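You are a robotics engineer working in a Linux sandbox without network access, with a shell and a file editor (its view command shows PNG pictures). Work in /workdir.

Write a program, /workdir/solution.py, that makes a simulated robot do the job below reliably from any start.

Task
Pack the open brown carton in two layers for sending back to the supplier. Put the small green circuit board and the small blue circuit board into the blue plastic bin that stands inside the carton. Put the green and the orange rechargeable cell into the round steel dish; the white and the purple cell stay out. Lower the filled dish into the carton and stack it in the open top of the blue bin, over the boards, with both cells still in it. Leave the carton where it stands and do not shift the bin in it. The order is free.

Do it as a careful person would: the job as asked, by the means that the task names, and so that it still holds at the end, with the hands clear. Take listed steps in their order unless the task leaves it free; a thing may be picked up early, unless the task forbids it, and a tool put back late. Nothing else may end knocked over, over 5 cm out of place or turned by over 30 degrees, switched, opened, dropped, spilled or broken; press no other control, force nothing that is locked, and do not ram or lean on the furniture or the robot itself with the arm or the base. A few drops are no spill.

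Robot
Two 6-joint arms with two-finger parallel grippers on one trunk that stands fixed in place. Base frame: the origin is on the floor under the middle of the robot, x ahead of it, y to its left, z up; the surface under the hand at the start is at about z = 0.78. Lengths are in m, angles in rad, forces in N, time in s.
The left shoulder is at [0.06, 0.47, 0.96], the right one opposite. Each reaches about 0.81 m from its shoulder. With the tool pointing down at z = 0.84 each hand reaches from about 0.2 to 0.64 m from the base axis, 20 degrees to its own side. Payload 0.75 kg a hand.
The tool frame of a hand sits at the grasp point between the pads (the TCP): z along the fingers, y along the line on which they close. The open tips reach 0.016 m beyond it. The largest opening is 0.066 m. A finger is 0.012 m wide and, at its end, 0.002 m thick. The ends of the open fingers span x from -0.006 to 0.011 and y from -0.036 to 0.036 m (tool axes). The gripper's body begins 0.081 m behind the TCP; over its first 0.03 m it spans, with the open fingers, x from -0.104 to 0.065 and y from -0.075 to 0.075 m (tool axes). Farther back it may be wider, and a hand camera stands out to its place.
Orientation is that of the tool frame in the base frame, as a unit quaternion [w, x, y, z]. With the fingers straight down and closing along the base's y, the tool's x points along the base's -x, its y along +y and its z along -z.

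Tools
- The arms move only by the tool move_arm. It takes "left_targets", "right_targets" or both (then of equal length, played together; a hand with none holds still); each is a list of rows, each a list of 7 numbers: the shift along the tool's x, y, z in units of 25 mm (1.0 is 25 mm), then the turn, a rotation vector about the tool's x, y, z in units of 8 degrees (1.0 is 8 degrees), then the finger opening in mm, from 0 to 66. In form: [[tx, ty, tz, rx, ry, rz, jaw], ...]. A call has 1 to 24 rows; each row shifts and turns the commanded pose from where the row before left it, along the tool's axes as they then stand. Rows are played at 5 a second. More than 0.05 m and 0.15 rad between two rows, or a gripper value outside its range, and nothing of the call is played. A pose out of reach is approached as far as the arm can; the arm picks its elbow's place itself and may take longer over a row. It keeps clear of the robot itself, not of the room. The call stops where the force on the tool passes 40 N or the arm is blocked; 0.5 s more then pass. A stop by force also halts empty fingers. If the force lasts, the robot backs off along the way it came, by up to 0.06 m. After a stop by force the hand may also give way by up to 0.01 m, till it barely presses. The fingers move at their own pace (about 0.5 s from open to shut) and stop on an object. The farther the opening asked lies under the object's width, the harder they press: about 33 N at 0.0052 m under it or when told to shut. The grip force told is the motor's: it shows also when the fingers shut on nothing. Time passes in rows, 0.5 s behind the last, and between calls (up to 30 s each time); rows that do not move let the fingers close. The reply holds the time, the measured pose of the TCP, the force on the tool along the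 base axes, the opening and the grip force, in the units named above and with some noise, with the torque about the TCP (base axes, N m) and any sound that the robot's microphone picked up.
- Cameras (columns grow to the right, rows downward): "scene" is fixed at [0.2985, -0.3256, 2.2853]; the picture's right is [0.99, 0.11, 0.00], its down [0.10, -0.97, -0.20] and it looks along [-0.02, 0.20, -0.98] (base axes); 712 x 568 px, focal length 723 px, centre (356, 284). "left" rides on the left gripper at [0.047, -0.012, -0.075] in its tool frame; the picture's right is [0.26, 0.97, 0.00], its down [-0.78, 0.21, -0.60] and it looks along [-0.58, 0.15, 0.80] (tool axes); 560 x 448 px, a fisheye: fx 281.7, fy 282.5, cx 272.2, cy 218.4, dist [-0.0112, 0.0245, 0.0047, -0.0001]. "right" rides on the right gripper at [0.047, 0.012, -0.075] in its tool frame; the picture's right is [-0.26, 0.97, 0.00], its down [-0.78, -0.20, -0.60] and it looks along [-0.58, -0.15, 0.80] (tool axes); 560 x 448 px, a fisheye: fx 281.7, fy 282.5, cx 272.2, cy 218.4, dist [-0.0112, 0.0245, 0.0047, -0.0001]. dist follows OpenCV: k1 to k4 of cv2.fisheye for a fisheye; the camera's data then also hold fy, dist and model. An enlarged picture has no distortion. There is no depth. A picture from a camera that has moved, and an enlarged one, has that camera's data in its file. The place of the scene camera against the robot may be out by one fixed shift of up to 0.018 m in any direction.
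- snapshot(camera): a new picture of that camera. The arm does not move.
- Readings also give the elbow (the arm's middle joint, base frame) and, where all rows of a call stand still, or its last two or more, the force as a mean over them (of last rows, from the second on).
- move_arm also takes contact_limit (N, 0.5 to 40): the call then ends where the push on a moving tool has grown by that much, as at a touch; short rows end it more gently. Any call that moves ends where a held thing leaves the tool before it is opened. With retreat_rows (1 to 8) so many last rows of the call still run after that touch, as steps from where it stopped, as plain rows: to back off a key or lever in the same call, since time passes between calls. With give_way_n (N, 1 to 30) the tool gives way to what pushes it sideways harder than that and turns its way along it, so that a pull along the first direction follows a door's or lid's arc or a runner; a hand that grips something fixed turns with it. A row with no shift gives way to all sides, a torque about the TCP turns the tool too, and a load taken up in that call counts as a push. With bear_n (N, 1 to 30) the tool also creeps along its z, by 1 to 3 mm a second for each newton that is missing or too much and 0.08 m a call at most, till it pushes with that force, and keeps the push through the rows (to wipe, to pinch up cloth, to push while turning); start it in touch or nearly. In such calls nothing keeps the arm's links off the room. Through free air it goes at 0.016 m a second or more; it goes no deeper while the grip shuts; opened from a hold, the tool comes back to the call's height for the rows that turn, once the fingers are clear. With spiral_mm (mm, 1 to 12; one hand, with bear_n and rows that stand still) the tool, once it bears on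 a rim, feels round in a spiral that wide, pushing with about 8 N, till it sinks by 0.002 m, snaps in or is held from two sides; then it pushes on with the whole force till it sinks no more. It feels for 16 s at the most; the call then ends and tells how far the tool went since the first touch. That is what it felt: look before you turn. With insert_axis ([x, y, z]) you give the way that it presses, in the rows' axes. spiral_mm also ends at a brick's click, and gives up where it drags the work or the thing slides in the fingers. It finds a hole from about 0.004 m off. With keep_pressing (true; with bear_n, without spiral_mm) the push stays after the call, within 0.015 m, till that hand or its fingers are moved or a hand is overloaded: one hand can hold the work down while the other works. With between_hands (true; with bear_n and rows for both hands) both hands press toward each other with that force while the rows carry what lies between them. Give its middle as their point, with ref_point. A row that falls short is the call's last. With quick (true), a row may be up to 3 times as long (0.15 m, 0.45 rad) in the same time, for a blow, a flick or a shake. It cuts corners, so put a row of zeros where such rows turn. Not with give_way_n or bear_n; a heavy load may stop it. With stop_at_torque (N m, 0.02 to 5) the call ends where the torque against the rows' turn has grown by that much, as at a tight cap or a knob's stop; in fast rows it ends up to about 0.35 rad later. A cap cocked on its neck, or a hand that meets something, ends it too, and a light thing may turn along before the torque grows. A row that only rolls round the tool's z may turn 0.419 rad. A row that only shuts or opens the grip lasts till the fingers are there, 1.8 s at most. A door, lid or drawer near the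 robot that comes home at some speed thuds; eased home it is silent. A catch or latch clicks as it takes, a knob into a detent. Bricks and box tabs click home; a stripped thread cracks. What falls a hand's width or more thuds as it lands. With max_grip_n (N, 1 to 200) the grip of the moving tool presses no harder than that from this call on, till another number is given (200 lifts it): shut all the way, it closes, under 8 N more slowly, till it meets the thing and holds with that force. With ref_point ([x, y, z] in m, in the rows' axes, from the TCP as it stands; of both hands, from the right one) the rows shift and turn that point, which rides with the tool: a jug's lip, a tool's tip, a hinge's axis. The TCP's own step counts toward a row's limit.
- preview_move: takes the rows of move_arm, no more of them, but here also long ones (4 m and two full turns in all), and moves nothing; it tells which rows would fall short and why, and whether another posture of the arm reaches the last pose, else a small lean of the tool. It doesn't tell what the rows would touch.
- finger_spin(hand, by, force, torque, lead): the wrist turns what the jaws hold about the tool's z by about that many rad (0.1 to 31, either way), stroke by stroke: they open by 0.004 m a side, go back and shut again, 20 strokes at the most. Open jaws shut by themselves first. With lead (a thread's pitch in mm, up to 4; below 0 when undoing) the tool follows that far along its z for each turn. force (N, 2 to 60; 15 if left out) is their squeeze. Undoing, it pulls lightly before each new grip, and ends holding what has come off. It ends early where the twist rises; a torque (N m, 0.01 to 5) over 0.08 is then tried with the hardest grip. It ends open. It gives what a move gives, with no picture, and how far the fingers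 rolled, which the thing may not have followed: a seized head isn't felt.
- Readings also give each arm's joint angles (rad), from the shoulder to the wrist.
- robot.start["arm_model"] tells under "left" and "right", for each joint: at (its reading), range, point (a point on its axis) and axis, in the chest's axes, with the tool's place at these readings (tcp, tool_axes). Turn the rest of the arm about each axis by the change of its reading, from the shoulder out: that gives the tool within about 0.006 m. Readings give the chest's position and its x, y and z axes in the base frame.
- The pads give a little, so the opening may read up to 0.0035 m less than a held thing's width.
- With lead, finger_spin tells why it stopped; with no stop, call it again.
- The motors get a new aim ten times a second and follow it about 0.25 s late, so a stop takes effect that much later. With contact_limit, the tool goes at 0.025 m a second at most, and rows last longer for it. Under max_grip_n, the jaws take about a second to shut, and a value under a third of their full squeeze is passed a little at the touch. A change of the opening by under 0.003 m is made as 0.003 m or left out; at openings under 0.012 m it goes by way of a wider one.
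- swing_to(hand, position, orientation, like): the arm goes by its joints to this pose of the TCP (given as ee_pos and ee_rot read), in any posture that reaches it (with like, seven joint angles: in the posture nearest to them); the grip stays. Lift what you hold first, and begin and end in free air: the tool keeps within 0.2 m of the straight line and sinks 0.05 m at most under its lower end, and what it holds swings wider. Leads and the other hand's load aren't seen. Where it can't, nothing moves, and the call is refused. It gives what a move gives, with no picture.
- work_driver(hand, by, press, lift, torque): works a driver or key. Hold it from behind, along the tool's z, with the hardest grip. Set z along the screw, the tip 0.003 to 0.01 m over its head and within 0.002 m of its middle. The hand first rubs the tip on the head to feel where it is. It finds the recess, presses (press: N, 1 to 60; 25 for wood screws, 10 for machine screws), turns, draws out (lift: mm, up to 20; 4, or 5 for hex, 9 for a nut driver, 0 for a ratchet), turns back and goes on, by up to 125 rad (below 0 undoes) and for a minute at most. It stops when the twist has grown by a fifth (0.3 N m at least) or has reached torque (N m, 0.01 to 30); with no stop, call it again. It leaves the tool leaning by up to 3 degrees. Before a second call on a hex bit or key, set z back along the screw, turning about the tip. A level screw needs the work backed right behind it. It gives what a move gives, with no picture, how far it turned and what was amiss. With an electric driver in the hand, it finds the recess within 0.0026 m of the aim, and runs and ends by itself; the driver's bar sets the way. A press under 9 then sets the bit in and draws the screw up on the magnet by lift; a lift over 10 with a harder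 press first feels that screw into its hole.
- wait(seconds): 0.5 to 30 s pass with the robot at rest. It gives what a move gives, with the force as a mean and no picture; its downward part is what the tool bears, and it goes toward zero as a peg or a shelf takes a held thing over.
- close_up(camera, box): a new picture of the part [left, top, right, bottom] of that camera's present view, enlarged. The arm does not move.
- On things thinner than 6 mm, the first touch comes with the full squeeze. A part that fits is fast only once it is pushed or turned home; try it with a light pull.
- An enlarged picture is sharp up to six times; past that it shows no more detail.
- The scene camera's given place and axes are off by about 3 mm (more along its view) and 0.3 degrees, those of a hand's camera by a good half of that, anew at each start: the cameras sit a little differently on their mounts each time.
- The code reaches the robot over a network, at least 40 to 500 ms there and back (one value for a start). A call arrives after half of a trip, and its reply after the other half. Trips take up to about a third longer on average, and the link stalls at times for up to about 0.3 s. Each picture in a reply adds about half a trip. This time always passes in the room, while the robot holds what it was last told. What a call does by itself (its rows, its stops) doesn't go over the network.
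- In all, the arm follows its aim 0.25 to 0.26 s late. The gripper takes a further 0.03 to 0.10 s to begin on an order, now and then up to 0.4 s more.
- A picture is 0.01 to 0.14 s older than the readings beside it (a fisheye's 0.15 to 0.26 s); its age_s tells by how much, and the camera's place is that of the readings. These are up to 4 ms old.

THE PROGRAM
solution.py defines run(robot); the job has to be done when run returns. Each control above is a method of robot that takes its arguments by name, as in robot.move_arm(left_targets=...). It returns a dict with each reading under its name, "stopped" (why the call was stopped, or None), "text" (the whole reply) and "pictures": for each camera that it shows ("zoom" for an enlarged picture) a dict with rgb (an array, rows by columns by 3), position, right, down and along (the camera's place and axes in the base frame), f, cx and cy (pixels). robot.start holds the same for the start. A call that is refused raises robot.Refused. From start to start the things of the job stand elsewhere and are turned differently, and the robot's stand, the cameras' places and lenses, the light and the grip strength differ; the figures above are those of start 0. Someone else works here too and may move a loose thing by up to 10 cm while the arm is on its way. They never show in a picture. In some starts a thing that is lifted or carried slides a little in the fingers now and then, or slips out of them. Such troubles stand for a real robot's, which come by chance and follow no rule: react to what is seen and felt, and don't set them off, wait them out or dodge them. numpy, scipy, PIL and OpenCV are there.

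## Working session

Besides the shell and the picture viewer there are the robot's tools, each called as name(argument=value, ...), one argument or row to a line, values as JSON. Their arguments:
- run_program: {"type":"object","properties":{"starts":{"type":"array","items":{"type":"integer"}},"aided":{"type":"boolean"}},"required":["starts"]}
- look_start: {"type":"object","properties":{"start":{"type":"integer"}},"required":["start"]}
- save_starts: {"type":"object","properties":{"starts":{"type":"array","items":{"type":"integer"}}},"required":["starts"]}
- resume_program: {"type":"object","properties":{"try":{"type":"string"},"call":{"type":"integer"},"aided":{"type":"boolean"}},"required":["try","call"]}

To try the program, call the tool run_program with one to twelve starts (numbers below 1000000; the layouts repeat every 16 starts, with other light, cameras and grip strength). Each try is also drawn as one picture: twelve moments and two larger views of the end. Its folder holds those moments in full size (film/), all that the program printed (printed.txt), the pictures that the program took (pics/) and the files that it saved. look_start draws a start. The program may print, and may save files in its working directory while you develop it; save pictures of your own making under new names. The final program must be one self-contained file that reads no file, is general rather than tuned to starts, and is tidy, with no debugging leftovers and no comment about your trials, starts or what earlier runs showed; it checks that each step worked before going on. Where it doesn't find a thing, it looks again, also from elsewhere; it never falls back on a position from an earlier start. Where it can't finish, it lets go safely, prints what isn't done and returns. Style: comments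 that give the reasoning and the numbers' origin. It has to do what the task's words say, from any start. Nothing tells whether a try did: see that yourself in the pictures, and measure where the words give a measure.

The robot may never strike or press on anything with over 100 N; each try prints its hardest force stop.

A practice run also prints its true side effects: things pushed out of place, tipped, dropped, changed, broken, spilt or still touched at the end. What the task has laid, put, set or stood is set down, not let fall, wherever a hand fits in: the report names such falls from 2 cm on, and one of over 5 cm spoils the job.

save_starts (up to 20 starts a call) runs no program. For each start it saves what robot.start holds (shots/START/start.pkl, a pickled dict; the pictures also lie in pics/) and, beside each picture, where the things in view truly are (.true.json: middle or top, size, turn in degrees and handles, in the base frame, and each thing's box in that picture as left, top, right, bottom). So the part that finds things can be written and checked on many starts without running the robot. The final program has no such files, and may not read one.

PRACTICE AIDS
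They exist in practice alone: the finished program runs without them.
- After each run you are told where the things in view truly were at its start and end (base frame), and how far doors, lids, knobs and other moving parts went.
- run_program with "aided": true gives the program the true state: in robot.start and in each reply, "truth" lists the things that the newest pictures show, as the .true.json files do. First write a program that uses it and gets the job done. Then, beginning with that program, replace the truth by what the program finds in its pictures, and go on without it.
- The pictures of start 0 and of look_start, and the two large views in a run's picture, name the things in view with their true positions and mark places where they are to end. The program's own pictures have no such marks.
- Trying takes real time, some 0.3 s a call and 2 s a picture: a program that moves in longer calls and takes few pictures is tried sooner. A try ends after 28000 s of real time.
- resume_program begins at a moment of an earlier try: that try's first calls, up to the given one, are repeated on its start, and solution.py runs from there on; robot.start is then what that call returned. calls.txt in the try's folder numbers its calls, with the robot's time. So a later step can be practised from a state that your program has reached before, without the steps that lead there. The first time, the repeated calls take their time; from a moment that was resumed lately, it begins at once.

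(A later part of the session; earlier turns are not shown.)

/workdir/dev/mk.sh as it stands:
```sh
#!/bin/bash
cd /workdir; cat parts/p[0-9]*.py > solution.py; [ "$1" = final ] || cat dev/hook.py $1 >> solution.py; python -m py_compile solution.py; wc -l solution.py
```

```bash
cd /workdir; sed -n 261,500p parts/p5.py; cat parts/p6.py
```

```text
        fingers = [pose((0, side * arm.opening / 2, 0)) for side in FINGERS]
        if arm.mount is None and arm.load is None:
            # Grasps hang on where the camera sits against the fingers, and the picture shows that.
            outlines = [Part(Line(FINGER_OUTLINE * [1, side, 1], closed=False), "dark") for side in FINGERS]
            fit = Fit(view, outlines, lambda x: (nudged(camera, x), fingers), MOUNT_SPREAD, 0.06)
            arm.mount = fit.x if min(fit.found) > 0.8 else None
        view.frame = camera if arm.mount is None else nudged(camera, arm.mount)
        for solid, frame in zip(FINGERS.values(), fingers):
            view.cover(solid, frame, 4)
        rows, columns = np.indices(view.blind.shape)
        view.blind[np.hypot(columns - view.centre[0], rows - view.centre[1]) > 1.12 * view.focal[0]] = 1    # the lens's rim
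        view.frame = arm.read @ view.frame

        # What the joints' offsets don't explain is forgotten as the hand moves on.
        first = 12 * self.arms.index(arm)
        rest = slice(first + 6, first + 12)
        kept = np.ones(36)
        kept[rest] = 0.9 * np.exp(-gap(arm.last_look, arm.read) / 0.15)
        arm.last_look = arm.read
        self.state *= kept
        self.cov *= np.outer(kept, kept)
        self.cov[rest, rest] += np.diag((1 - kept[rest] ** 2) * REST_SPREAD ** 2)
        rates = np.zeros((6, 36))
        rates[:, first:first + 12] = np.hstack([arm.linkage(arm.read)[1], np.eye(6)])
        return self.attach(view, arm.read, rates)

    def learn(self, view, rates, fit):
        """Take a fit into the filter, if it is plausible. Its first numbers are the change of rates @ state."""
        prior, count = rates @ self.cov @ rates.T, len(rates)
        if fit.x[:count] @ np.linalg.solve(prior, fit.x[:count]) > 40:
            return False
        gain = self.cov @ rates.T @ np.linalg.inv(prior)
        self.state += gain @ fit.x[:count]
        self.cov += gain @ (fit.cov[:count, :count] - prior) @ gain.T
        view.frame = view.camera(0)
        return True

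    def sight_reach(self, view, distance):
        """The angle by which something at that distance may lie off its expected place in the view."""
        spread = np.sqrt(np.diag(view.rates @ self.cov @ view.rates.T))
        return 2.5 * np.hypot(spread[:3].max() / distance, spread[3:].max())

    # ------------ carton and bin

    def fit_boxes(self, view, reach):
        """Fit the carton's outline and the bin's rim. The bin's front is cut low, so its rim ends there."""
        def rim_in_sight(eye, points, frame):
            return self.sight("carton")(eye, points) & (place(inverse(frame), points)[:, 0] > -0.095)

        def build(x):
            return view.camera(x[:6]), self.boxes_at(self.state[BOXES] + x[6:])

        rates = np.vstack([view.rates, np.eye(36)[BOXES]])
        parts = [Part(CARTON_BODY, "orange"), Part(BIN_RIM, "blue", rim_in_sight)]
        return rates, Fit(view, parts, build, rates @ self.cov @ rates.T, reach)

    def see_boxes(self, view):
        """Correct the camera by the carton and the bin. Whether they were seen, and where they should be."""
        rates, fit = self.fit_boxes(view, min(self.sight_reach(view, 0.2) + 0.02, 0.2))
        return sum(fit.shown) > 20 and fit.share > 0.6 and self.learn(view, rates, fit)

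    def find_boxes(self, whole):
        """Find the carton by its brown rim round the blue bin, in the scene camera's picture."""
        surface = Surface(whole, *WORK_AREA, lambda eye, points: True)
        pattern = [(patch(0.06, 0.035, UP * 0.09), "blue", True), (edge_points([BIN_RIM], 0.01), "blue", True),
                   (edge_points([rectangle(*(CARTON - [CARD, CARD, 0]))], 0.01), "orange", True)]
        for frame in surface.best_places(*surface.colour_match(pattern, np.arange(-90, 90, 5) * DEG), 0.1, 0):
            self.state[BOXES] = [*frame[:2, 3], yaw_of(frame)] * 2
            self.cov[BOXES, :] = self.cov[:, BOXES] = 0
            self.cov[BOXES, BOXES] = np.diag(BOX_SPREAD ** 2)
            view = self.scene_view(whole, frame[:3, 3] + UP * 0.12, 0.2)
            rates, fit = self.fit_boxes(view, 0.02)
            if min(fit.found) > 0.6 and self.learn(view, rates, fit):
                whole.frame = whole.camera(0)
                return True
        return False

    # ------------ loose things

    def sight(self, spot, thing=None):
        """A test for which points at the spot an eye can see."""
        def in_sight(eye, points):
            if spot == "dish":
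                return seen_in_dish(eye, points, self.dish.frame) & self.sight(self.dish.spot, self.dish)(eye, points)
            if spot == "hand":
                return np.ones(points.shape[:-1], bool)
            if spot == "bench":
                seen = ~hidden_by([CARTON_BODY], self.carton, eye, points)
            else:
                seen = seen_in_box(eye, points, self.carton, *(CARTON - [CARD, CARD, 0]))
            if spot == "bin" and thing is not self.dish:
                seen &= seen_in_box(eye, points, self.bin, *BIN_TOP_INSIDE, BIN[2])
            if thing is not self.dish and self.dish.spot in ("bench", "bin"):
                seen &= ~hidden_by(self.dish.solids, self.dish.frame, eye, points)
            return seen
        return in_sight

    def support(self, spot, thing):
        """The frame of what the thing would lie on at the spot, and the half sizes of the area to search there."""
        if spot == "bench":
            return WORK_AREA
        if spot == "dish":
            return self.dish.frame @ pose(UP * DISH_FLOOR), (0.10, 0.10)
        return self.bin @ pose(UP * (DISH_SEAT if thing is self.dish else BIN_FLOOR)), (0.17, 0.13)

    def lies_in(self, spot, frame):
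        """Whether a thing's middle at that frame is within the spot's walls."""
        if spot == "dish":
            return np.linalg.norm(place(inverse(self.dish.frame), frame[:3, 3])[:2]) < DISH_FLOOR_RADIUS
        if spot == "bin":
            return outline_distance(place(inverse(self.bin), frame[:3, 3]), BIN_FLOOR_INSIDE) < 0
        return outline_distance(place(inverse(self.carton), frame[:3, 3]), CARTON) > 0

    def spots(self, thing):
        """Where the thing may be, the likeliest first."""
        spots = ["bench"] if thing.goal == "dish" and self.dish.spot in (None, "hand") else ["bench", thing.goal]
        return sorted(spots, key=lambda spot: spot != thing.spot)

    def carried(self, thing):
        return thing.spot == "hand" or (thing.spot == "dish" and self.dish.spot == "hand")

    def done(self, thing):
        if thing is not self.dish or thing.spot != "bin":
            return thing.spot == thing.goal
        # Seated, the dish hangs by its sloping wall on the bin's two long sides.
        seat = inverse(self.support("bin", thing)[0]) @ thing.frame
        return seat[2, 2] > np.cos(8 * DEG) and (np.abs(seat[:3, 3]) < [0.03, 0.012, 0.01]).all()

    def candidates(self, view, thing, spot, around=None):
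        frame, half = self.support(spot, thing)
        if around is not None and spot == "bench":
            frame, half = pose((*around[:2], BENCH)), (0.2, 0.2)    # it may have been moved by 0.1 m
        places = thing.places(Surface(view, frame, half, self.sight(spot, thing)), spot)
        return [frame for frame in places if self.lies_in(spot, frame)]

    def locate(self, view, thing, spot, around=None, learn=True):
        """Look for the thing at the spot; where it is found, note its frame. It helps to place the camera, too."""
        parts = thing.parts(self.sight(spot, thing), spot)
        own = LYING_SPREAD if thing is not self.dish else STANDING_SPREAD if spot == "bench" else HANGING_SPREAD
        spread = block_diag(view.rates @ self.cov @ view.rates.T * (1 if learn else 1e-6), np.diag(own ** 2))
        starts, fits = self.candidates(view, thing, spot, around), []
        if thing.spot == spot and learn:        # also as it was last, but lying flat
            support = self.support(spot, thing)[0]
            last = inverse(support) @ thing.frame
            starts.append(support @ flat_pose(*last[:2, 3], thing.rest, yaw_of(last) * (thing is not self.dish)))
        for frame in starts:
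            def build(x):
                return view.camera(x[:6]), [frame @ nudged(np.eye(4), x[6:])] * len(parts)

            fit = Fit(view, parts, build, spread, 0.008 / np.linalg.norm(frame[:3, 3] - view.frame[:3, 3]))
            if fit.share * sum(fit.shown) >= (11 if learn else 22):     # fewer edge points could be anything's
                fits.append(fit)
                if fit.share > 0.85:
                    break
        # On the white bench a coloured thing shows nearly all its outline; steel, the bin's shade and
        # the mirror images in the dish hide some of it.
        least = 0.5 if spot == "dish" else 0.75 if spot == "bench" and thing.colour else 0.6
        for fit in sorted(fits, key=lambda fit: -fit.share):
            if fit.share > least and (not learn or self.learn(view, view.rates, fit)):
                self.note(thing, spot, fit.frames[0])
                return True
        return False

    def note(self, thing, spot, frame):
        for cell in self.cells:
            if thing is self.dish and cell.spot == "dish":
                cell.frame = frame @ inverse(thing.frame) @ cell.frame
        thing.spot, thing.frame = spot, frame

    def see_load(self, view, arm):
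        """Measure how the thing hangs in the hand, and then mark it as in the way. Whether it was seen."""
        parts = arm.load.parts(self.sight("hand"), "hand")
        tool, pads = arm.tool, pose((PAD_X, 0, TIP - 0.005))
        gripped = inverse(pads) @ inverse(arm.grip)
        last = change_between(np.eye(4), inverse(pads) @ arm.held @ inverse(gripped))

        def build(x):
            return view.frame, [tool @ pads @ nudged(np.eye(4), x) @ gripped] * len(parts)

        def worth(fit):     # a fit far from the last one has to be clearly better: the bin has edges, too
            return fit.share - min(25 * gap(tool @ arm.held, fit.frames[0]), 0.25)

        fits = []
        for slide, swing in ((0, 0), (0, 0.2), (0, -0.2), (0.008, 0), (-0.008, 0), (0, 0.4), (0, -0.4)):
            fits.append(Fit(view, parts, build, arm.load.give, 0.06, last + [slide, 0, 0, 0, swing, 0]))
            if fits[-1].share > 0.8:
                break
        fit = max(fits, key=worth)
        seen = sum(fit.shown) >= 12 and fit.share > 0.55
        if seen:
            arm.held = inverse(tool) @ fit.frames[0]
        for solid in arm.load.solids:
            view.cover(solid, tool @ arm.held, 6)
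        return seen

    # ------------ room for the hand

    def map_clutter(self, whole):
        """Guess where other things stand: what is dark or strongly coloured on the white bench and not ours.
        One picture gives no heights, so a thing is taken to be as tall as it is wide, twice over."""
        def not_ours(eye, points):
            return ~np.any([hidden_by(solids, frame, eye, points, 0.008) for solids, frame in
                            [([CARTON_BODY], self.carton)] + [(t.solids, t.frame) for t in self.things if t.spot]], 0)

        hsv, seen = Surface(whole, WORK_AREA[0], np.add(WORK_AREA[1], 0.1), not_ours).layer(whole.hsv, 0)
        taken = seen & ((hsv[..., 2] < 0.4 * np.percentile(hsv[..., 2], 80)) | (hsv[..., 1] > 0.45))
        depth = GRID * cv2.distanceTransform(taken.astype(np.uint8), cv2.DIST_L2, 5)
        self.clutter = [(4 * radius, GRID * cv2.distanceTransform((depth < radius).astype(np.uint8), cv2.DIST_L2, 5) - radius)
                        for radius in (0.006, 0.012, 0.022, 0.04)]

    def clutter_distance(self, points):
        cells = np.rint((points[..., :2] - WORK_AREA[0][:2, 3] + np.add(WORK_AREA[1], 0.1)) / GRID).astype(int)
        cells = np.clip(cells, 0, np.array(self.clutter[0][1].shape) - 1)
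        return np.min([np.maximum(away[cells[..., 0], cells[..., 1]], points[..., 2] - BENCH - height)
                       for height, away in self.clutter], 0).min(-1)

    def clearance(self, points, tcp, ignore=()):
        """For each set of points, its least distance from carton, bin and things. A box that the TCP is
        over counts as solid outside its opening, any other as solid all through: thin walls are easily missed."""
        local = place(inverse(self.carton), points)
        inside = outline_distance(place(inverse(self.carton), tcp), CARTON)[:, None] < 0
        out = outline_distance(local, CARTON)
        least = corner_distance(np.where(inside, -out - CARD, out), local[..., 2] - CARTON[2]).min(-1)
        if inside.any() and "bin" not in ignore:
            local = place(inverse(self.bin), points)
            half = BIN_FLOOR_INSIDE + np.clip(local[..., 2:] / BIN[2], 0, 1) * (BIN_TOP_INSIDE - BIN_FLOOR_INSIDE)
            to_bin = corner_distance(-outline_distance(local, half), local[..., 2] - BIN[2]).min(-1)
            least = np.where(inside[:, 0], np.minimum(least, to_bin), least)
        for thing in self.things:
            if self.carried(thing) or thing.spot is None or thing in ignore or np.linalg.norm(tcp - thing.frame[:3, 3], axis=1).min() > 0.25:
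                continue
            local = place(inverse(thing.frame), points)
            if thing is self.dish:
                over = np.linalg.norm(place(inverse(thing.frame), tcp)[:, None, :2], axis=-1) < DISH_RIM
                least = np.minimum(least, thing.distance(local, over).min(-1))
            else:
                least = np.minimum(least, thing.distance(local).min(-1))
        return least


# ---------------------------------------------------------------- plans

# The arm keeps clear of the robot's stand by itself, and then falls short. By preview_move, it does
# so where the hand's body, or the TCP, is both behind this x and below this z.
STAND_BODY, STAND_TCP = (0.16, 0.905), (0.205, 0.85)


def cheapest(cost, ranges):
    """The row of numbers within the ranges that costs least: the best of many tries, each bettered in ever smaller steps."""
    low, high = np.array(ranges, float).T
    random = np.random.default_rng(0)
    tries = random.uniform(low, high, (250 * len(low), len(low)))
    costs = cost(tries)
    keep = np.argsort(costs)[:20]
    best, least = tries[keep], costs[keep]
    for step in np.geomspace(0.15, 0.01, 4 * len(low)):
        steps = random.normal(0, step, (len(best), 10, len(low))) * (random.random((len(best), 10, len(low))) < 0.6)
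        tries = np.clip(best[:, None] + steps * (high - low), low, high - 1e-9)
        costs = cost(tries.reshape(-1, len(low))).reshape(len(best), -1)
        better = costs.min(1) < least
        best[better], least[better] = tries[better, costs.argmin(1)[better]], costs.min(1)[better]
        keep = np.argsort(least)[:max(5, len(best) - 1)]
        best, least = best[keep], least[keep]
    return best[:1]


class Planner:
    """Chooses grasps, places and ways that leave the hand the most room."""

    def __init__(self, room):
        self.room = room

    def clearances(self, arm, tools, openings, ignore=()):
        """For each pose, the distance of hand and load from what is known, and from the guessed clutter."""
        room, tcp = self.room, tools[:, :3, 3]
        body = place(tools, HAND_POINTS)
        points = np.concatenate([body, place(tools, finger_points(openings))], 1)
        known = np.minimum(room.clearance(points, tcp, ignore), body[..., 2].min(1) - BENCH)
        if arm.load is not None:
            load = place(tools @ arm.held, arm.load.points)
            known = np.minimum(known, room.clearance(load, tcp, ("bin",) if arm.load is room.dish else ()))
            points = np.concatenate([points, load], 1)
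        return known, room.clutter_distance(points[:, ::3])

    def pose_cost(self, arm, tools, openings, ignore=()):
        """About 1 for a clearance of 9 mm, which is three times the error with which a hand gets to a pose."""
        known, guessed = self.clearances(arm, tools, openings, ignore)
        strain = arm.strain(tools)
        body, tcp = place(tools, HAND_POINTS), tools[:, :3, 3]
        stand = np.minimum(corner_distance(body[..., 0] - STAND_BODY[0], body[..., 2] - STAND_BODY[1]).min(-1),
                           corner_distance(tcp[:, 0] - STAND_TCP[0], tcp[:, 2] - STAND_TCP[1]))
        return ((np.maximum(0.015 - known, 0) / 0.006) ** 2 + np.clip((0.01 - guessed) / 0.015, 0, 1.5)
                + np.clip((0.012 - stand) / 0.005, 0, 8)
                + (np.maximum(strain + 0.2, 0) / 0.2) ** 2 + 20 * (strain > 0) + 0.1 * np.abs(arm.linkage(tools)[0][:, 5]))

    def check(self, arm, tool, opening, ignore, what):
        if self.clearances(arm, tool[None], opening, ignore)[0][0] < 0.002 or arm.strain(tool) > 0:
            raise Setback(f"the {arm.side} hand has no room or reach to {what}")

    def grasp(self, arm, thing):
        """The best tool pose in the thing's frame, and the opening to come with."""
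        def cost(numbers):
            grips, openings, dislike = thing.grips(numbers)
            return dislike + self.pose_cost(arm, thing.frame @ grips, openings, [thing])

        grips, openings, _ = thing.grips(cheapest(cost, thing.grip_range))
        self.check(arm, thing.frame @ grips[0], openings[0], [thing], f"take the {thing.name}")
        return grips[0], openings[0]

    def rest(self, arm, spot, opening):
        """The best pose for the load in the frame of what it is to rest on."""
        thing, support = arm.load, self.room.support(spot, arm.load)[0]

        def cost(numbers):
            rests, dislike = thing.rests(numbers)
            return dislike + self.pose_cost(arm, support @ rests @ inverse(arm.held), opening)

        rest = thing.rests(cheapest(cost, thing.rest_range))[0][0]
        self.check(arm, support @ rest @ inverse(arm.held), opening, (), f"set the {thing.name} down")
        return rest

    def way(self, arm, goal, step, ignore=()):
        """Poses that lead to the goal: straight, or up, across and down, no higher than is needed to keep clear."""
        start, options = arm.tool, []
        for height in BENCH + np.array([0, 0.08, 0.12, 0.16, 0.20, 0.23, 0.25, 0.27]):
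            stops = [start] + [shifted(end, UP * max(height - end[2, 3], 0)) for end in (start, goal)] + [goal]
            legs = [arm.between(first, second, 0.01) for first, second in zip(stops, stops[1:]) if gap(first, second) > 1e-6]
            path = arm.within_reach(np.concatenate([start[None]] + legs))
            known, guessed = self.clearances(arm, path, arm.jaw, ignore)
            tight = min(known[0], known[-1], 0.008) - 0.003 - known.min()
            cost = (np.maximum(0.02 - known, 0) ** 2 + 0.3 * np.clip(0.02 - guessed, 0, 0.02) ** 2).sum() + 2e-5 * len(path)
            options.append((max(tight, 0), cost, len(options), stops))
        tight, _, _, stops = min(options)
        if tight > 0.002:
            raise Setback(f"the {arm.side} hand has no clear way")
        legs = [arm.between(first, second, step) for first, second in zip(stops, stops[1:]) if gap(first, second) > 1e-6]
        return arm.within_reach(np.concatenate(legs or [goal[None]]))
```

```bash
cd /workdir; cat parts/p7.py
```

```text
# ---------------------------------------------------------------- the job

TRIES = 6       # so many goes at one thing, and it is given up


class Job:
    def __init__(self, robot):
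        self.room = Room(robot)
        self.planner = Planner(self.room)
        self.calibrated = set()

    # ------------ moving

    def go(self, arm, path):
        """Follow the path; whether it ran to its end."""
        stopped = arm.follow(path)
        if arm.load is not None and (arm.opening < 0.5 * arm.width or "left the tool" in (stopped or "")):
            thing, arm.load = arm.load, None
            self.room.note(thing, None, arm.tool @ arm.held)
            raise Setback(f"the {thing.name} slipped out of the fingers")
        return not stopped

    def creep(self, arm, path):
        """Follow a path of 5 mm rows, four at a time, till the tool falls behind; whether it got through.
        The force reading is no help: friction shifts it by 20 to 50 N whenever a joint turns round. But the
        arm yields a millimetre to about 1.3 N, so such a stretch presses with little more than 25 N."""
        for stretch in np.array_split(path, (len(path) + 3) // 4):
            ahead = unit(stretch[-1, :3, 3] - arm.tool[:3, 3])
            if not self.go(arm, stretch):
                return False
            if (stretch[-1, :3, 3] - arm.tool[:3, 3]) @ ahead > 0.012:
                arm.ease(stretch[-1])
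                return False
        return True

    def travel(self, arm, goal, gently=False, ignore=()):
        """The dish is carried slowly, since its cells roll. Five rows are played a second."""
        pace = 0.005 if gently else 0.03 if arm.load is None else 0.012 if arm.load is self.room.dish else 0.02
        if not (self.creep if gently else self.go)(arm, self.planner.way(arm, goal, pace, ignore)):
            raise Setback(f"the {arm.side} hand is blocked")

    def park_pose(self, arm):
        """High and beyond its shoulder, where the arm hides nothing of the job from the scene camera."""
        return pose(arm.shoulder + [0.19, 0.09 * np.sign(arm.shoulder[1]), 0.12], DOWN)

    def park(self, arm):
        if gap(arm.tool, self.park_pose(arm)) > 0.05:
            self.travel(arm, self.park_pose(arm))

    @staticmethod
    def above(arm, goal, height, slide=0.0):
        """The pose that far short of the goal: back along the fingers by up to `slide`, the rest straight up."""
        back = min(height, slide)
        return arm.within_reach(shifted(goal, (height - back) * UP - back * goal[:3, 2])[None])[0]

    # ------------ looking

    def look(self, arm, things=()):
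        """Take a picture with the hand's camera, and bring up to date the hand's place, its load and the things."""
        room = self.room
        view = room.hand_view(arm)
        view.load_seen = arm.load is not None and room.see_load(view, arm)
        view.boxes_seen = room.see_boxes(view)
        view.seen = [thing for thing in things if room.locate(view, thing, thing.spot, thing.frame[:3, 3])]
        return view

    def calibrate(self, arm):
        """Look at the carton from three postures: that tells the joints' offsets, and ties the hand to the scene camera."""
        if arm in self.calibrated:
            return
        towards = unit((self.room.carton[:3, 3] - arm.shoulder) * [1, 1, 0])
        bearing, seen = np.arctan2(towards[1], towards[0]), 0
        for aside, back, pitch in ((0.0, 0.22, 0.0), (-0.7, 0.20, 0.25), (0.7, 0.18, -0.15), (0.3, 0.15, 0.0), (-0.3, 0.15, 0.1)):
            position = self.room.carton[:3, 3] - back * heading(bearing + aside) + UP * (CARTON[2] + 0.08)
            self.travel(arm, self.above(arm, pose(position, tool_axes(bearing + aside, pitch)), 0))
            seen += self.look(arm).boxes_seen
            if seen == 3:
                break
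        if seen < 2:
            raise Setback(f"the {arm.side} hand's camera does not make out the carton")
        self.calibrated.add(arm)

    def find(self, whole, thing):
        """Search the scene camera's picture for the thing, and make sure on an enlarged one. The dish is always
        enlarged, since its glare can wash out the cells in the whole picture."""
        room = self.room
        return any(room.locate(room.scene_view(whole, frame[:3, 3], 0.11), thing, spot, frame[:3, 3], learn=False)
                   for spot in room.spots(thing)
                   for frame in ([room.dish.frame] if spot == "dish" else room.candidates(whole, thing, spot)))

    def survey(self):
        """With the arms out of the way, see where everything is now."""
        room = self.room
        for arm in room.arms:
            self.park(arm)
        whole = room.scene_view()
        if not room.clutter or min(room.fit_boxes(whole, 0.006)[1].found) < 0.5:
            if not room.find_boxes(whole):
                raise Setback("the carton is not to be seen")
        things = [thing for thing in [room.dish] + room.cells + room.boards if not room.carried(thing)]
        for thing in things:
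            if thing.spot == "dish" and room.dish.spot is None:
                thing.spot = None
            elif not self.find(whole, thing) and not (thing in room.boards and thing.spot == "bin"):
                thing.spot = None       # but a board in the bin may lie in the shade, behind a wall or under the dish
        room.map_clutter(whole)
        for thing in things:
            if thing.spot is None and thing.tries < TRIES:
                self.search(thing)

    def search(self, thing):
        """Look for a thing that the scene camera doesn't show with the hands' cameras:
        where it was last, in the carton and about the bench."""
        room = self.room
        last = (room.carton if thing.frame is None else thing.frame)[:3, 3]
        for arm in sorted(room.arms, key=lambda arm: (arm.load is not None, np.linalg.norm(arm.shoulder - last))):
            self.calibrate(arm)
            around = [arm.shoulder + 0.28 * heading(-np.sign(arm.shoulder[1]) * angle * DEG) for angle in (50, 25, 0, -25)]
            for point in [last, room.carton[:3, 3]] + around:
                way = (point - arm.shoulder) * [1, 1, 0]
                bearing, out = np.arctan2(way[1], way[0]), np.clip(np.linalg.norm(way) - 0.04, 0.26, 0.52)
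                position = (arm.shoulder + out * heading(bearing)) * [1, 1, 0] + UP * (BENCH + CARTON[2] + 0.06)
                self.travel(arm, self.above(arm, pose(position, tool_axes(bearing)), 0))
                view = self.look(arm, [room.dish] if thing.goal == "dish" and room.dish.spot in ("bench", "bin") else [])
                if any(room.locate(view, thing, spot, position) for spot in room.spots(thing)):
                    return self.park(arm)
            self.park(arm)

    # ------------ taking and leaving

    def approach(self, arm, plan, look, heights, slide=0.0, ignore=()):
        """Close in on a pose by stages, with a look at each. plan() gives a function that tells the pose by what
        was last seen; if that has moved much, someone has moved the thing or the load has slid, and it is planned anew."""
        aim, stage = None, 0
        for _ in range(12):
            if aim is None:
                aim = plan()
                planned, stage = aim(), 0
            goal = self.above(arm, aim(), heights[stage], slide)
            self.travel(arm, goal, gently=stage > 0, ignore=ignore if stage > 0 else ())
            look(stage)
            if gap(planned, aim()) > 0.015:
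                aim = None
            elif stage < len(heights) - 1:
                stage += 1
            elif np.linalg.norm(change_between(arm.tool, self.above(arm, aim(), heights[stage], slide))[:2]) < 0.005:
                return aim()
        raise Setback(f"the {arm.side} hand does not get to its place")

    def lower(self, arm, goal, slide=0.0):
        """The last stretch; gives how far the tool stays from the goal. It is lined up 1 cm short, and after that
        only the height is made good, since the fingers may be touching. A tool that is too low is left so."""
        free = all(self.creep(arm, arm.between(arm.tool, stop, 0.005)) for stop in (self.above(arm, goal, 0.01, slide), goal))
        for _ in range(2):
            high = arm.tool[2, 3] - goal[2, 3]
            if not free or high < 0.002:
                break
            down = shifted(arm.tool, -high * UP)
            free = self.go(arm, down[None])
            if free and arm.tool[2, 3] - goal[2, 3] > 0.8 * high:       # it stands on something
                arm.ease(down)
                break
        return gap(arm.tool, shifted(goal, UP * min(arm.tool[2, 3] - goal[2, 3], 0)))

    def take(self, arm, thing):
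        room = self.room
        others = [room.dish] if thing.spot == "dish" else []
        inside = [cell for cell in room.cells if thing is room.dish and cell.spot == "dish"]

        def plan():
            arm.grip, arm.jaw = self.planner.grasp(arm, thing)
            return lambda: thing.frame @ arm.grip

        def look(stage):
            if thing not in self.look(arm, others + [thing] + inside).seen:
                raise Setback(f"the {thing.name} is not where it was")

        goal = self.approach(arm, plan, look, (0.09, 0.03), thing.slide, [thing])
        if self.lower(arm, goal, thing.slide) > 0.005:
            raise Setback(f"the fingers do not get down to the {thing.name}")
        arm.set_jaw(0)
        if arm.opening < thing.least_width:
            raise Setback(f"the fingers missed the {thing.name}")
        arm.load, arm.held, arm.width, arm.taken = thing, inverse(arm.tool) @ thing.frame, arm.opening, (thing.spot, arm.tool)
        thing.spot = "hand"
        self.go(arm, arm.between(arm.tool, self.above(arm, arm.tool, 0.03), 0.005))
        if not self.look(arm).load_seen:
            self.put_back(arm)
            raise Setback(f"the {thing.name} does not hang in the hand as it should")

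    def leave(self, arm, spot):
        room, thing = self.room, arm.load

        def plan():
            rest = self.planner.rest(arm, spot, self.release_opening(arm))
            return lambda: room.support(spot, thing)[0] @ rest @ inverse(arm.held)

        def look(stage):
            there = [other for other in room.things if other.spot == spot and thing is not room.dish]
            view = self.look(arm, [room.dish] * (spot == "dish") + there)
            if stage == 0 and not (room.dish in view.seen if spot == "dish" else view.boxes_seen):
                raise Setback(f"the {spot} is not where it was")

        over_carton = room.carton[2, 3] + CARTON[2] + 0.025 - room.support(spot, thing)[0][2, 3]
        heights = (0.08, 0.025) if spot == "dish" else (over_carton, 0.025) if thing is room.dish else (over_carton, 0.09, 0.025)
        goal = self.approach(arm, plan, look, heights)
        if self.lower(arm, goal) > 0.008:
            raise Setback(f"the {thing.name} does not get down to its place")
        self.let_go(arm, spot)
        self.travel(arm, self.above(arm, goal, 0.09 if spot == "dish" or thing is room.dish else 0.12, thing.slide))
        if thing not in self.look(arm, [room.dish, thing] if spot == "dish" else [thing]).seen:
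            raise Setback(f"the {thing.name} is not seen in the {spot}")

    @staticmethod
    def release_opening(arm):
        """The pads give by 3.5 mm, so this frees the thing by nearly 4 mm a side."""
        return min(arm.opening + 0.011, 0.066)

    def let_go(self, arm, spot):
        thing, arm.load = arm.load, None
        self.room.note(thing, spot, arm.tool @ arm.held)
        arm.set_jaw(self.release_opening(arm))
        self.go(arm, arm.between(arm.tool, self.above(arm, arm.tool, 0.03, thing.slide), 0.005))

    def put_back(self, arm):
        """Set the load down where it was taken from."""
        spot, tool = arm.taken
        self.travel(arm, self.above(arm, tool, 0.03))
        self.lower(arm, tool)
        self.let_go(arm, spot)

    # ------------ the whole

    def move(self, thing):
        """Bring the thing to its goal, with the nearer hand or the one that already holds it."""
        room = self.room
        for needed in [thing] + [room.dish] * (thing.goal == "dish"):
            if needed.spot is None:
                raise Setback(f"the {needed.name} is not to be seen")
        arm = min(room.arms, key=lambda arm: (arm.load is not thing, np.linalg.norm(arm.shoulder - thing.frame[:3, 3])))
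        if arm not in self.calibrated:
            self.calibrate(arm)
            self.survey()       # the scene camera's place is now known better
            return self.move(thing)
        if arm.load is None:
            self.take(arm, thing)
        self.leave(arm, thing.goal)

    def pack(self):
        """Boards, cells, dish; the dish only when all else is done, since it closes the bin."""
        room = self.room
        for arm in room.arms:       # the hands start well above everything
            arm.follow(arm.between(arm.tool, self.park_pose(arm), 0.03))
        failed_surveys = 0
        while failed_surveys < TRIES:
            thing = None
            try:
                self.survey()
                waiting = [thing for thing in room.things if not room.done(thing)]
                ready = [thing for thing in waiting if thing.tries < TRIES and (thing is not room.dish or len(waiting) == 1)]
                if not ready:
                    break
                thing = min(ready, key=lambda thing: thing.spot != "hand")
                thing.tries += 1
                self.move(thing)
            except Setback as setback:
                print("Setback:", setback)
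                failed_surveys += thing is None
                self.recover(keep=thing is not None and thing.tries % 2 == 1 and thing.tries < TRIES)
        for thing in room.things:
            if not room.done(thing):
                print(f"Not done: the {thing.name} is not in its place in the {thing.goal}.")

    def recover(self, keep):
        """Free the hands and lift them. A load may be kept for a second go at setting it down."""
        for arm in self.room.arms:
            try:
                if arm.load is None and arm.jaw == 0:
                    arm.set_jaw(self.release_opening(arm))
                if arm.load is not None and not keep:
                    self.put_back(arm)
                self.park(arm)
            except Setback as setback:
                print("Setback:", setback)
                arm.follow(arm.between(arm.tool, self.above(arm, arm.tool, 0.03), 0.005))


def run(robot):
    Job(robot).pack()
```

```bash
cd /workdir; dev/mk.sh; cat dev/sum.sh; ls runs | tail -20; df -h /workdir | tail -1
```

```text
1586 solution.py
#!/bin/bash
# brief log of a run
grep -e PRINT -e STOPPED -e lowered -e " plan " -e jaw -e ease -e creep -e False -e Error -e " load " $1/log.txt | grep -v "boxes False" | cut -c1-${2:-175}
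008_start0
008_start2
009_start0
010_start0
011_start0
012_start0
013_start0
014_start0
014_start13
015_start1
015_start3
015_start4
015_start6
016_start3
017_start1
017_start11
017_start15
017_start7
017_start8
017_start9
/dev/vda        252G  4.1G   78G   6% /
```

run_program(
  starts=[10,12,14,18,21,29],
  aided=true,
)

```text
start 10: the program ran to its end; ended at 402 s after 216 calls; force stops 0; side effects: none; picture: runs/018_start10/film.png
truly, at the start (base frame, m): green relay board middle [0.311, 0.305, 0.791], turned 174.0 degrees; repair bin middle [0.39, 0.049, 0.846], turned -86.0 degrees; burnt blue relay board middle [0.457, 0.335, 0.791], turned -28.0 degrees; green rechargeable cell middle [0.46, -0.163, 0.787], turned -3.0 degrees; screw dish top [0.323, -0.183, 0.794], turned -178.0 degrees; orange rechargeable cell middle [0.445, -0.322, 0.787], turned -108.0 degrees; steel parts dish middle [0.323, -0.183, 0.801], turned -178.0 degrees; open carton middle [0.39, 0.05, 0.87], turned -3.0 degrees; large blue capacitor middle [0.58, 0.22, 0.822], turned -90.0 degrees; yellow capacitor discharger middle [0.591, 0.135, 0.788], turned -90.0 degrees; power transistor middle [0.557, 0.07, 0.782], turned -90.0 degrees; power transistor middle [0.587, 0.07, 0.782], turned -90.0 degrees; fresh carbon filter cassette middle [0.6, -0.02, 0.787], turned -90.0 degrees; white rechargeable cell middle [0.63, -0.24, 0.787], turned -90.0 degrees; power transistor middle [0.617, 0.07, 0.782], turned -90.0 degrees
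truly, at the end (base frame, m): green relay board middle [0.348, 0.037, 0.799], turned -86.0 degrees; repair bin middle [0.39, 0.049, 0.846], turned -86.0 degrees; burnt blue relay board middle [0.442, 0.064, 0.799], turned 95.0 degrees; green rechargeable cell middle [0.401, 0.099, 0.893], turned -106.0 degrees; screw dish top [0.394, 0.048, 0.888], turned 127.0 degrees; orange rechargeable cell middle [0.401, 0.085, 0.893], turned 81.0 degrees; steel parts dish middle [0.394, 0.048, 0.895], turned 127.0 degrees; red probe lead middle [0.387, 0.734, 0.787]; black probe lead middle [0.41, 0.761, 0.79]; flux brush middle [0.545, -0.403, 0.784], turned -90.0 degrees
truly, parts that move: test fan rotor turns from 0 (shut) to 360 (open) degrees: 0 at the start, 0 to 0 on the way, 0 at the end; preheater dial turns from 0 (shut) to 140 (open) degrees: 0 at the start, 0 to 0 on the way, 0 at the end

start 12: the program ran to its end; ended at 324 s after 216 calls; force stops 0; side effects: none; picture: runs/018_start12/film.png
truly, at the start (base frame, m): green relay board middle [0.297, 0.372, 0.791], turned 9.0 degrees; repair bin middle [0.34, 0.049, 0.846], turned -86.0 degrees; burnt blue relay board middle [0.426, 0.229, 0.791], turned 0.0 degrees; green rechargeable cell middle [0.433, -0.288, 0.787], turned 91.0 degrees; screw dish top [0.28, -0.29, 0.794], turned 150.0 degrees; orange rechargeable cell middle [0.45, -0.2, 0.787], turned -84.0 degrees; steel parts dish middle [0.28, -0.29, 0.801], turned 150.0 degrees; open carton middle [0.34, 0.05, 0.87], turned -3.0 degrees; power transistor middle [0.506, 0.07, 0.782], turned -90.0 degrees; large blue capacitor middle [0.53, 0.22, 0.822], turned -90.0 degrees; yellow capacitor discharger middle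 [0.541, 0.135, 0.788], turned -90.0 degrees; power transistor middle [0.536, 0.07, 0.782], turned -90.0 degrees; white rechargeable cell middle [0.58, -0.24, 0.787], turned -90.0 degrees; fresh carbon filter cassette middle [0.55, -0.02, 0.787], turned -90.0 degrees; purple rechargeable cell middle [0.58, -0.28, 0.787], turned -90.0 degrees; power transistor middle [0.566, 0.07, 0.782], turned -90.0 degrees
truly, at the end (base frame, m): green relay board middle [0.295, 0.034, 0.799], turned -87.0 degrees; repair bin middle [0.34, 0.049, 0.846], turned -86.0 degrees; burnt blue relay board middle [0.392, 0.064, 0.799], turned 93.0 degrees; green rechargeable cell middle [0.364, 0.096, 0.894], turned 71.0 degrees; screw dish top [0.345, 0.048, 0.889], turned 91.0 degrees; orange rechargeable cell middle [0.362, 0.082, 0.894], turned 67.0 degrees; steel parts dish middle [0.345, 0.048, 0.896], turned 91.0 degrees; red probe lead middle [0.337, 0.734, 0.787]; black probe lead middle [0.36, 0.761, 0.79]; flux brush middle [0.495, -0.403, 0.784], turned -90.0 degrees; soldering iron stand middle [0.575, 0.54, 0.808], turned -90.0 degrees; soldering iron middle [0.586, 0.54, 0.823], turned -90.0 degrees
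truly, parts that move: test fan rotor turns from 0 (shut) to 360 (open) degrees: 0 at the start, 0 to 0 on the way, 0 at the end; preheater dial turns from 0 (shut) to 140 (open) degrees: 0 at the start, 0 to 0 on the way, 0 at the end

start 14: the program ran to its end; ended at 738 s after 576 calls; force stops 0; side effects: green cell on the floor; screw dish was dropped, not set down; steel parts dish was let fall 16 cm into its place; picture: runs/018_start14/film.png
truly, at the start (base frame, m): green relay board middle [0.369, 0.323, 0.791], turned 75.0 degrees; repair bin middle [0.34, -0.001, 0.846], turned -86.0 degrees; burnt blue relay board middle [0.382, 0.179, 0.791], turned 23.0 degrees; green rechargeable cell middle [0.421, -0.163, 0.787], turned 166.0 degrees; screw dish top [0.282, -0.204, 0.794], turned -89.0 degrees; orange rechargeable cell middle [0.382, -0.351, 0.787], turned -87.0 degrees; steel parts dish middle [0.282, -0.204, 0.801], turned -89.0 degrees; open carton middle [0.34, 0.0, 0.87], turned -3.0 degrees; large blue capacitor middle [0.53, 0.17, 0.822], turned -90.0 degrees; power transistor middle [0.507, 0.02, 0.782], turned -90.0 degrees; yellow capacitor discharger middle [0.541, 0.085, 0.788], turned -90.0 degrees; fresh carbon filter cassette middle [0.55, -0.07, 0.787], turned -90.0 degrees; power transistor middle [0.537, 0.02, 0.782], turned -90.0 degrees; white rechargeable cell middle [0.58, -0.29, 0.787], turned -90.0 degrees; power transistor middle [0.567, 0.02, 0.782], turned -90.0 degrees; purple rechargeable cell middle [0.58, -0.33, 0.787], turned -90.0 degrees
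truly, at the end (base frame, m): green relay board middle [0.298, -0.012, 0.799], turned -86.0 degrees; repair bin middle [0.34, -0.001, 0.846], turned -86.0 degrees; burnt blue relay board middle [0.38, -0.008, 0.799], turned -86.0 degrees; green rechargeable cell middle [-0.439, -0.766, 0.007], turned -60.0 degrees; screw dish top [0.277, -0.302, 0.794], turned -111.0 degrees; orange rechargeable cell middle [0.253, -0.114, 0.787], turned -89.0 degrees; steel parts dish middle [0.277, -0.302, 0.801], turned -111.0 degrees; red probe lead middle [0.337, 0.684, 0.787]; black probe lead middle [0.36, 0.711, 0.79]; flux brush middle [0.495, -0.453, 0.784], turned -90.0 degrees; soldering iron stand middle [0.575, 0.49, 0.808], turned -90.0 degrees; long-nose pliers middle [0.324, 0.891, 0.786], turned -90.0 degrees; red test probe middle [0.569, 0.695, 0.785], turned -90.0 degrees
truly, parts that move: multimeter dial turns from 0 (shut) to 120 (open) degrees: 0 at the start, 0 to 0 on the way, 0 at the end; test fan rotor turns from 0 (shut) to 360 (open) degrees: 0 at the start, 0 to 0 on the way, 0 at the end; multimeter light button slides from 0 (shut) to 2 (open) mm: -0 at the start, -0 to -0 on the way, -0 at the end; power supply switch slides from 0 (shut) to 12 (open) mm: -0 at the start, -0 to -0 on the way, -0 at the end; soldering temperature dial turns from 0 (shut) to 180 (open) degrees: 0 at the start, 0 to 0 on the way, 0 at the end; voltage dial turns from 0 (shut) to 180 (open) degrees: 0 at the start, 0 to 0 on the way, 0 at the end; preheater dial turns from 0 (shut) to 140 (open) degrees: 0 at the start, 0 to 0 on the way, 0 at the end; pliers handle turns from 0 (shut) to 28 (open) degrees: -0 at the start, -0 to -0 on the way, -0 at the end
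Setback: the blue board slipped out of the fingers
Setback: the blue board slipped out of the fingers
Setback: the blue board slipped out of the fingers
Setback: the dish slipped out of the fingers
Setback: the green cell is not to be seen
Setback: the green cell is not to be seen
Setback: the green cell is not to be seen
Setback: the orange cell is not to be seen
Setback: the orange cell is not to be seen
Setback: the orange cell is not to be seen
Not done: the green cell is not in its place in the dish.
Not done: the orange cell is not in its place in the dish.
Not done: the dish is not in its place in the bin.

start 18: the program ran to its end; ended at 291 s after 215 calls; force stops 0; side effects: none; picture: runs/018_start18/film.png
truly, at the start (base frame, m): green relay board middle [0.255, 0.315, 0.791], turned -40.0 degrees; repair bin middle [0.34, -0.001, 0.846], turned -86.0 degrees; burnt blue relay board middle [0.437, 0.321, 0.791], turned 167.0 degrees; green rechargeable cell middle [0.457, -0.245, 0.787], turned -64.0 degrees; screw dish top [0.27, -0.335, 0.794], turned 16.0 degrees; orange rechargeable cell middle [0.441, -0.401, 0.787], turned -179.0 degrees; steel parts dish middle [0.27, -0.335, 0.801], turned 16.0 degrees; open carton middle [0.34, 0.0, 0.87], turned -3.0 degrees; large blue capacitor middle [0.53, 0.17, 0.822], turned -90.0 degrees; power transistor middle [0.507, 0.02, 0.782], turned -90.0 degrees; yellow capacitor discharger middle [0.541, 0.085, 0.788], turned -90.0 degrees; power transistor middle [0.537, 0.02, 0.782], turned -90.0 degrees; fresh carbon filter cassette middle [0.55, -0.07, 0.787], turned -90.0 degrees; power transistor middle [0.567, 0.02, 0.782], turned -90.0 degrees; white rechargeable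 cell middle [0.58, -0.29, 0.787], turned -90.0 degrees; purple rechargeable cell middle [0.58, -0.33, 0.787], turned -90.0 degrees
truly, at the end (base frame, m): green relay board middle [0.296, -0.013, 0.799], turned -87.0 degrees; repair bin middle [0.34, -0.001, 0.846], turned -86.0 degrees; burnt blue relay board middle [0.386, 0.013, 0.799], turned 93.0 degrees; green rechargeable cell middle [0.377, 0.038, 0.889], turned -126.0 degrees; screw dish top [0.344, -0.003, 0.887], turned -50.0 degrees; orange rechargeable cell middle [0.367, 0.027, 0.891], turned -127.0 degrees; steel parts dish middle [0.345, -0.003, 0.894], turned -50.0 degrees; red probe lead middle [0.337, 0.684, 0.787]; black probe lead middle [0.36, 0.711, 0.79]; flux brush middle [0.495, -0.453, 0.784], turned -90.0 degrees; multimeter dial middle [0.443, 0.86, 0.812], turned to 0.0 degrees (shut 0.0, open 120.0); long-nose pliers middle [0.324, 0.891, 0.786], turned -90.0 degrees; soldering iron stand middle [0.575, 0.49, 0.808], turned -90.0 degrees; red test probe middle [0.569, 0.695, 0.785], turned -90.0 degrees
truly, parts that move: multimeter dial turns from 0 (shut) to 120 (open) degrees: 0 at the start, 0 to 0 on the way, 0 at the end; test fan rotor turns from 0 (shut) to 360 (open) degrees: 0 at the start, 0 to 0 on the way, 0 at the end; multimeter light button slides from 0 (shut) to 2 (open) mm: -0 at the start, -0 to -0 on the way, -0 at the end; preheater dial turns from 0 (shut) to 140 (open) degrees: 0 at the start, 0 to 0 on the way, 0 at the end; charger spring contact slides from 0 (shut) to 4 (open) mm: -0 at the start, -0 to -0 on the way, -0 at the end

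start 21: the program ran to its end; ended at 330 s after 221 calls; force stops 0; side effects: none; picture: runs/018_start21/film.png
truly, at the start (base frame, m): green relay board middle [0.278, 0.4, 0.791], turned -101.0 degrees; repair bin middle [0.34, 0.049, 0.846], turned -86.0 degrees; burnt blue relay board middle [0.441, 0.394, 0.791], turned 42.0 degrees; green rechargeable cell middle [0.399, -0.202, 0.787], turned 10.0 degrees; screw dish top [0.264, -0.28, 0.794], turned -177.0 degrees; orange rechargeable cell middle [0.384, -0.131, 0.787], turned 97.0 degrees; steel parts dish middle [0.264, -0.28, 0.801], turned -177.0 degrees; open carton middle [0.34, 0.05, 0.87], turned -3.0 degrees; large blue capacitor middle [0.53, 0.22, 0.822], turned -90.0 degrees; power transistor middle [0.507, 0.07, 0.782], turned -90.0 degrees; yellow capacitor discharger middle [0.541, 0.135, 0.788], turned -90.0 degrees; power transistor middle [0.537, 0.07, 0.782], turned -90.0 degrees; fresh carbon filter cassette middle [0.55, -0.02, 0.787], turned -90.0 degrees; power transistor middle [0.567, 0.07, 0.782], turned -90.0 degrees
truly, at the end (base frame, m): green relay board middle [0.297, 0.037, 0.799], turned -87.0 degrees; repair bin middle [0.34, 0.05, 0.846], turned -86.0 degrees; burnt blue relay board middle [0.391, 0.066, 0.799], turned 91.0 degrees; green rechargeable cell middle [0.372, 0.094, 0.894], turned -116.0 degrees; screw dish top [0.346, 0.049, 0.889], turned 115.0 degrees; orange rechargeable cell middle [0.363, 0.083, 0.895], turned -118.0 degrees; steel parts dish middle [0.346, 0.049, 0.896], turned 115.0 degrees; red probe lead middle [0.337, 0.734, 0.787]; black probe lead middle [0.36, 0.761, 0.79]; flux brush middle [0.495, -0.403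, 0.784], turned -90.0 degrees; soldering iron stand middle [0.575, 0.54, 0.808], turned -90.0 degrees; soldering iron middle [0.586, 0.54, 0.823], turned -90.0 degrees
truly, parts that move: test fan rotor turns from 0 (shut) to 360 (open) degrees: 0 at the start, 0 to 0 on the way, 0 at the end; soldering temperature dial turns from 0 (shut) to 180 (open) degrees: 0 at the start, 0 to 0 on the way, 0 at the end; soldering station switch slides from 0 (shut) to 12 (open) mm: -0 at the start, -0 to -0 on the way, -0 at the end; power supply switch slides from 0 (shut) to 12 (open) mm: -0 at the start, -0 to -0 on the way, -0 at the end; voltage dial turns from 0 (shut) to 180 (open) degrees: 0 at the start, 0 to 0 on the way, 0 at the end; preheater dial turns from 0 (shut) to 140 (open) degrees: 0 at the start, 0 to 0 on the way, 0 at the end

start 29: the program ran to its end; ended at 347 s after 215 calls; force stops 0; side effects: none; picture: runs/018_start29/film.png
truly, at the start (base frame, m): green relay board middle [0.264, 0.406, 0.791], turned -95.0 degrees; repair bin middle [0.34, 0.099, 0.846], turned -86.0 degrees; burnt blue relay board middle [0.408, 0.402, 0.791], turned -112.0 degrees; green rechargeable cell middle [0.428, -0.039, 0.787], turned -95.0 degrees; screw dish top [0.328, -0.231, 0.794], turned 89.0 degrees; orange rechargeable cell middle [0.455, -0.253, 0.787], turned -110.0 degrees; steel parts dish middle [0.328, -0.231, 0.801], turned 89.0 degrees; open carton middle [0.34, 0.1, 0.87], turned -3.0 degrees; large blue capacitor middle [0.53, 0.27, 0.822], turned -90.0 degrees; power transistor middle [0.507, 0.12, 0.782], turned -90.0 degrees; yellow capacitor discharger middle [0.541, 0.185, 0.788], turned -90.0 degrees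; fresh carbon filter cassette middle [0.55, 0.03, 0.787], turned -90.0 degrees; power transistor middle [0.537, 0.12, 0.782], turned -90.0 degrees; white rechargeable cell middle [0.58, -0.19, 0.787], turned -90.0 degrees; power transistor middle [0.567, 0.12, 0.782], turned -90.0 degrees
truly, at the end (base frame, m): green relay board middle [0.296, 0.085, 0.799], turned -86.0 degrees; repair bin middle [0.34, 0.099, 0.846], turned -86.0 degrees; burnt blue relay board middle [0.389, 0.116, 0.799], turned 95.0 degrees; green rechargeable cell middle [0.383, 0.097, 0.896], turned -6.0 degrees; screw dish top [0.345, 0.098, 0.889], turned 47.0 degrees; orange rechargeable cell middle [0.397, 0.093, 0.897], turned -44.0 degrees; steel parts dish middle [0.345, 0.098, 0.896], turned 47.0 degrees; red probe lead middle [0.337, 0.784, 0.787]; black probe lead middle [0.36, 0.811, 0.79]; soldering iron stand middle [0.575, 0.59, 0.808], turned -90.0 degrees; flux brush middle [0.495, -0.353, 0.784], turned -90.0 degrees; soldering iron middle [0.586, 0.59, 0.823], turned -90.0 degrees
truly, parts that move: test fan rotor turns from 0 (shut) to 360 (open) degrees: 0 at the start, 0 to 0 on the way, 0 at the end; voltage dial turns from 0 (shut) to 180 (open) degrees: 0 at the start, 0 to 0 on the way, 0 at the end; preheater dial turns from 0 (shut) to 140 (open) degrees: 0 at the start, 0 to 0 on the way, 0 at the end
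```

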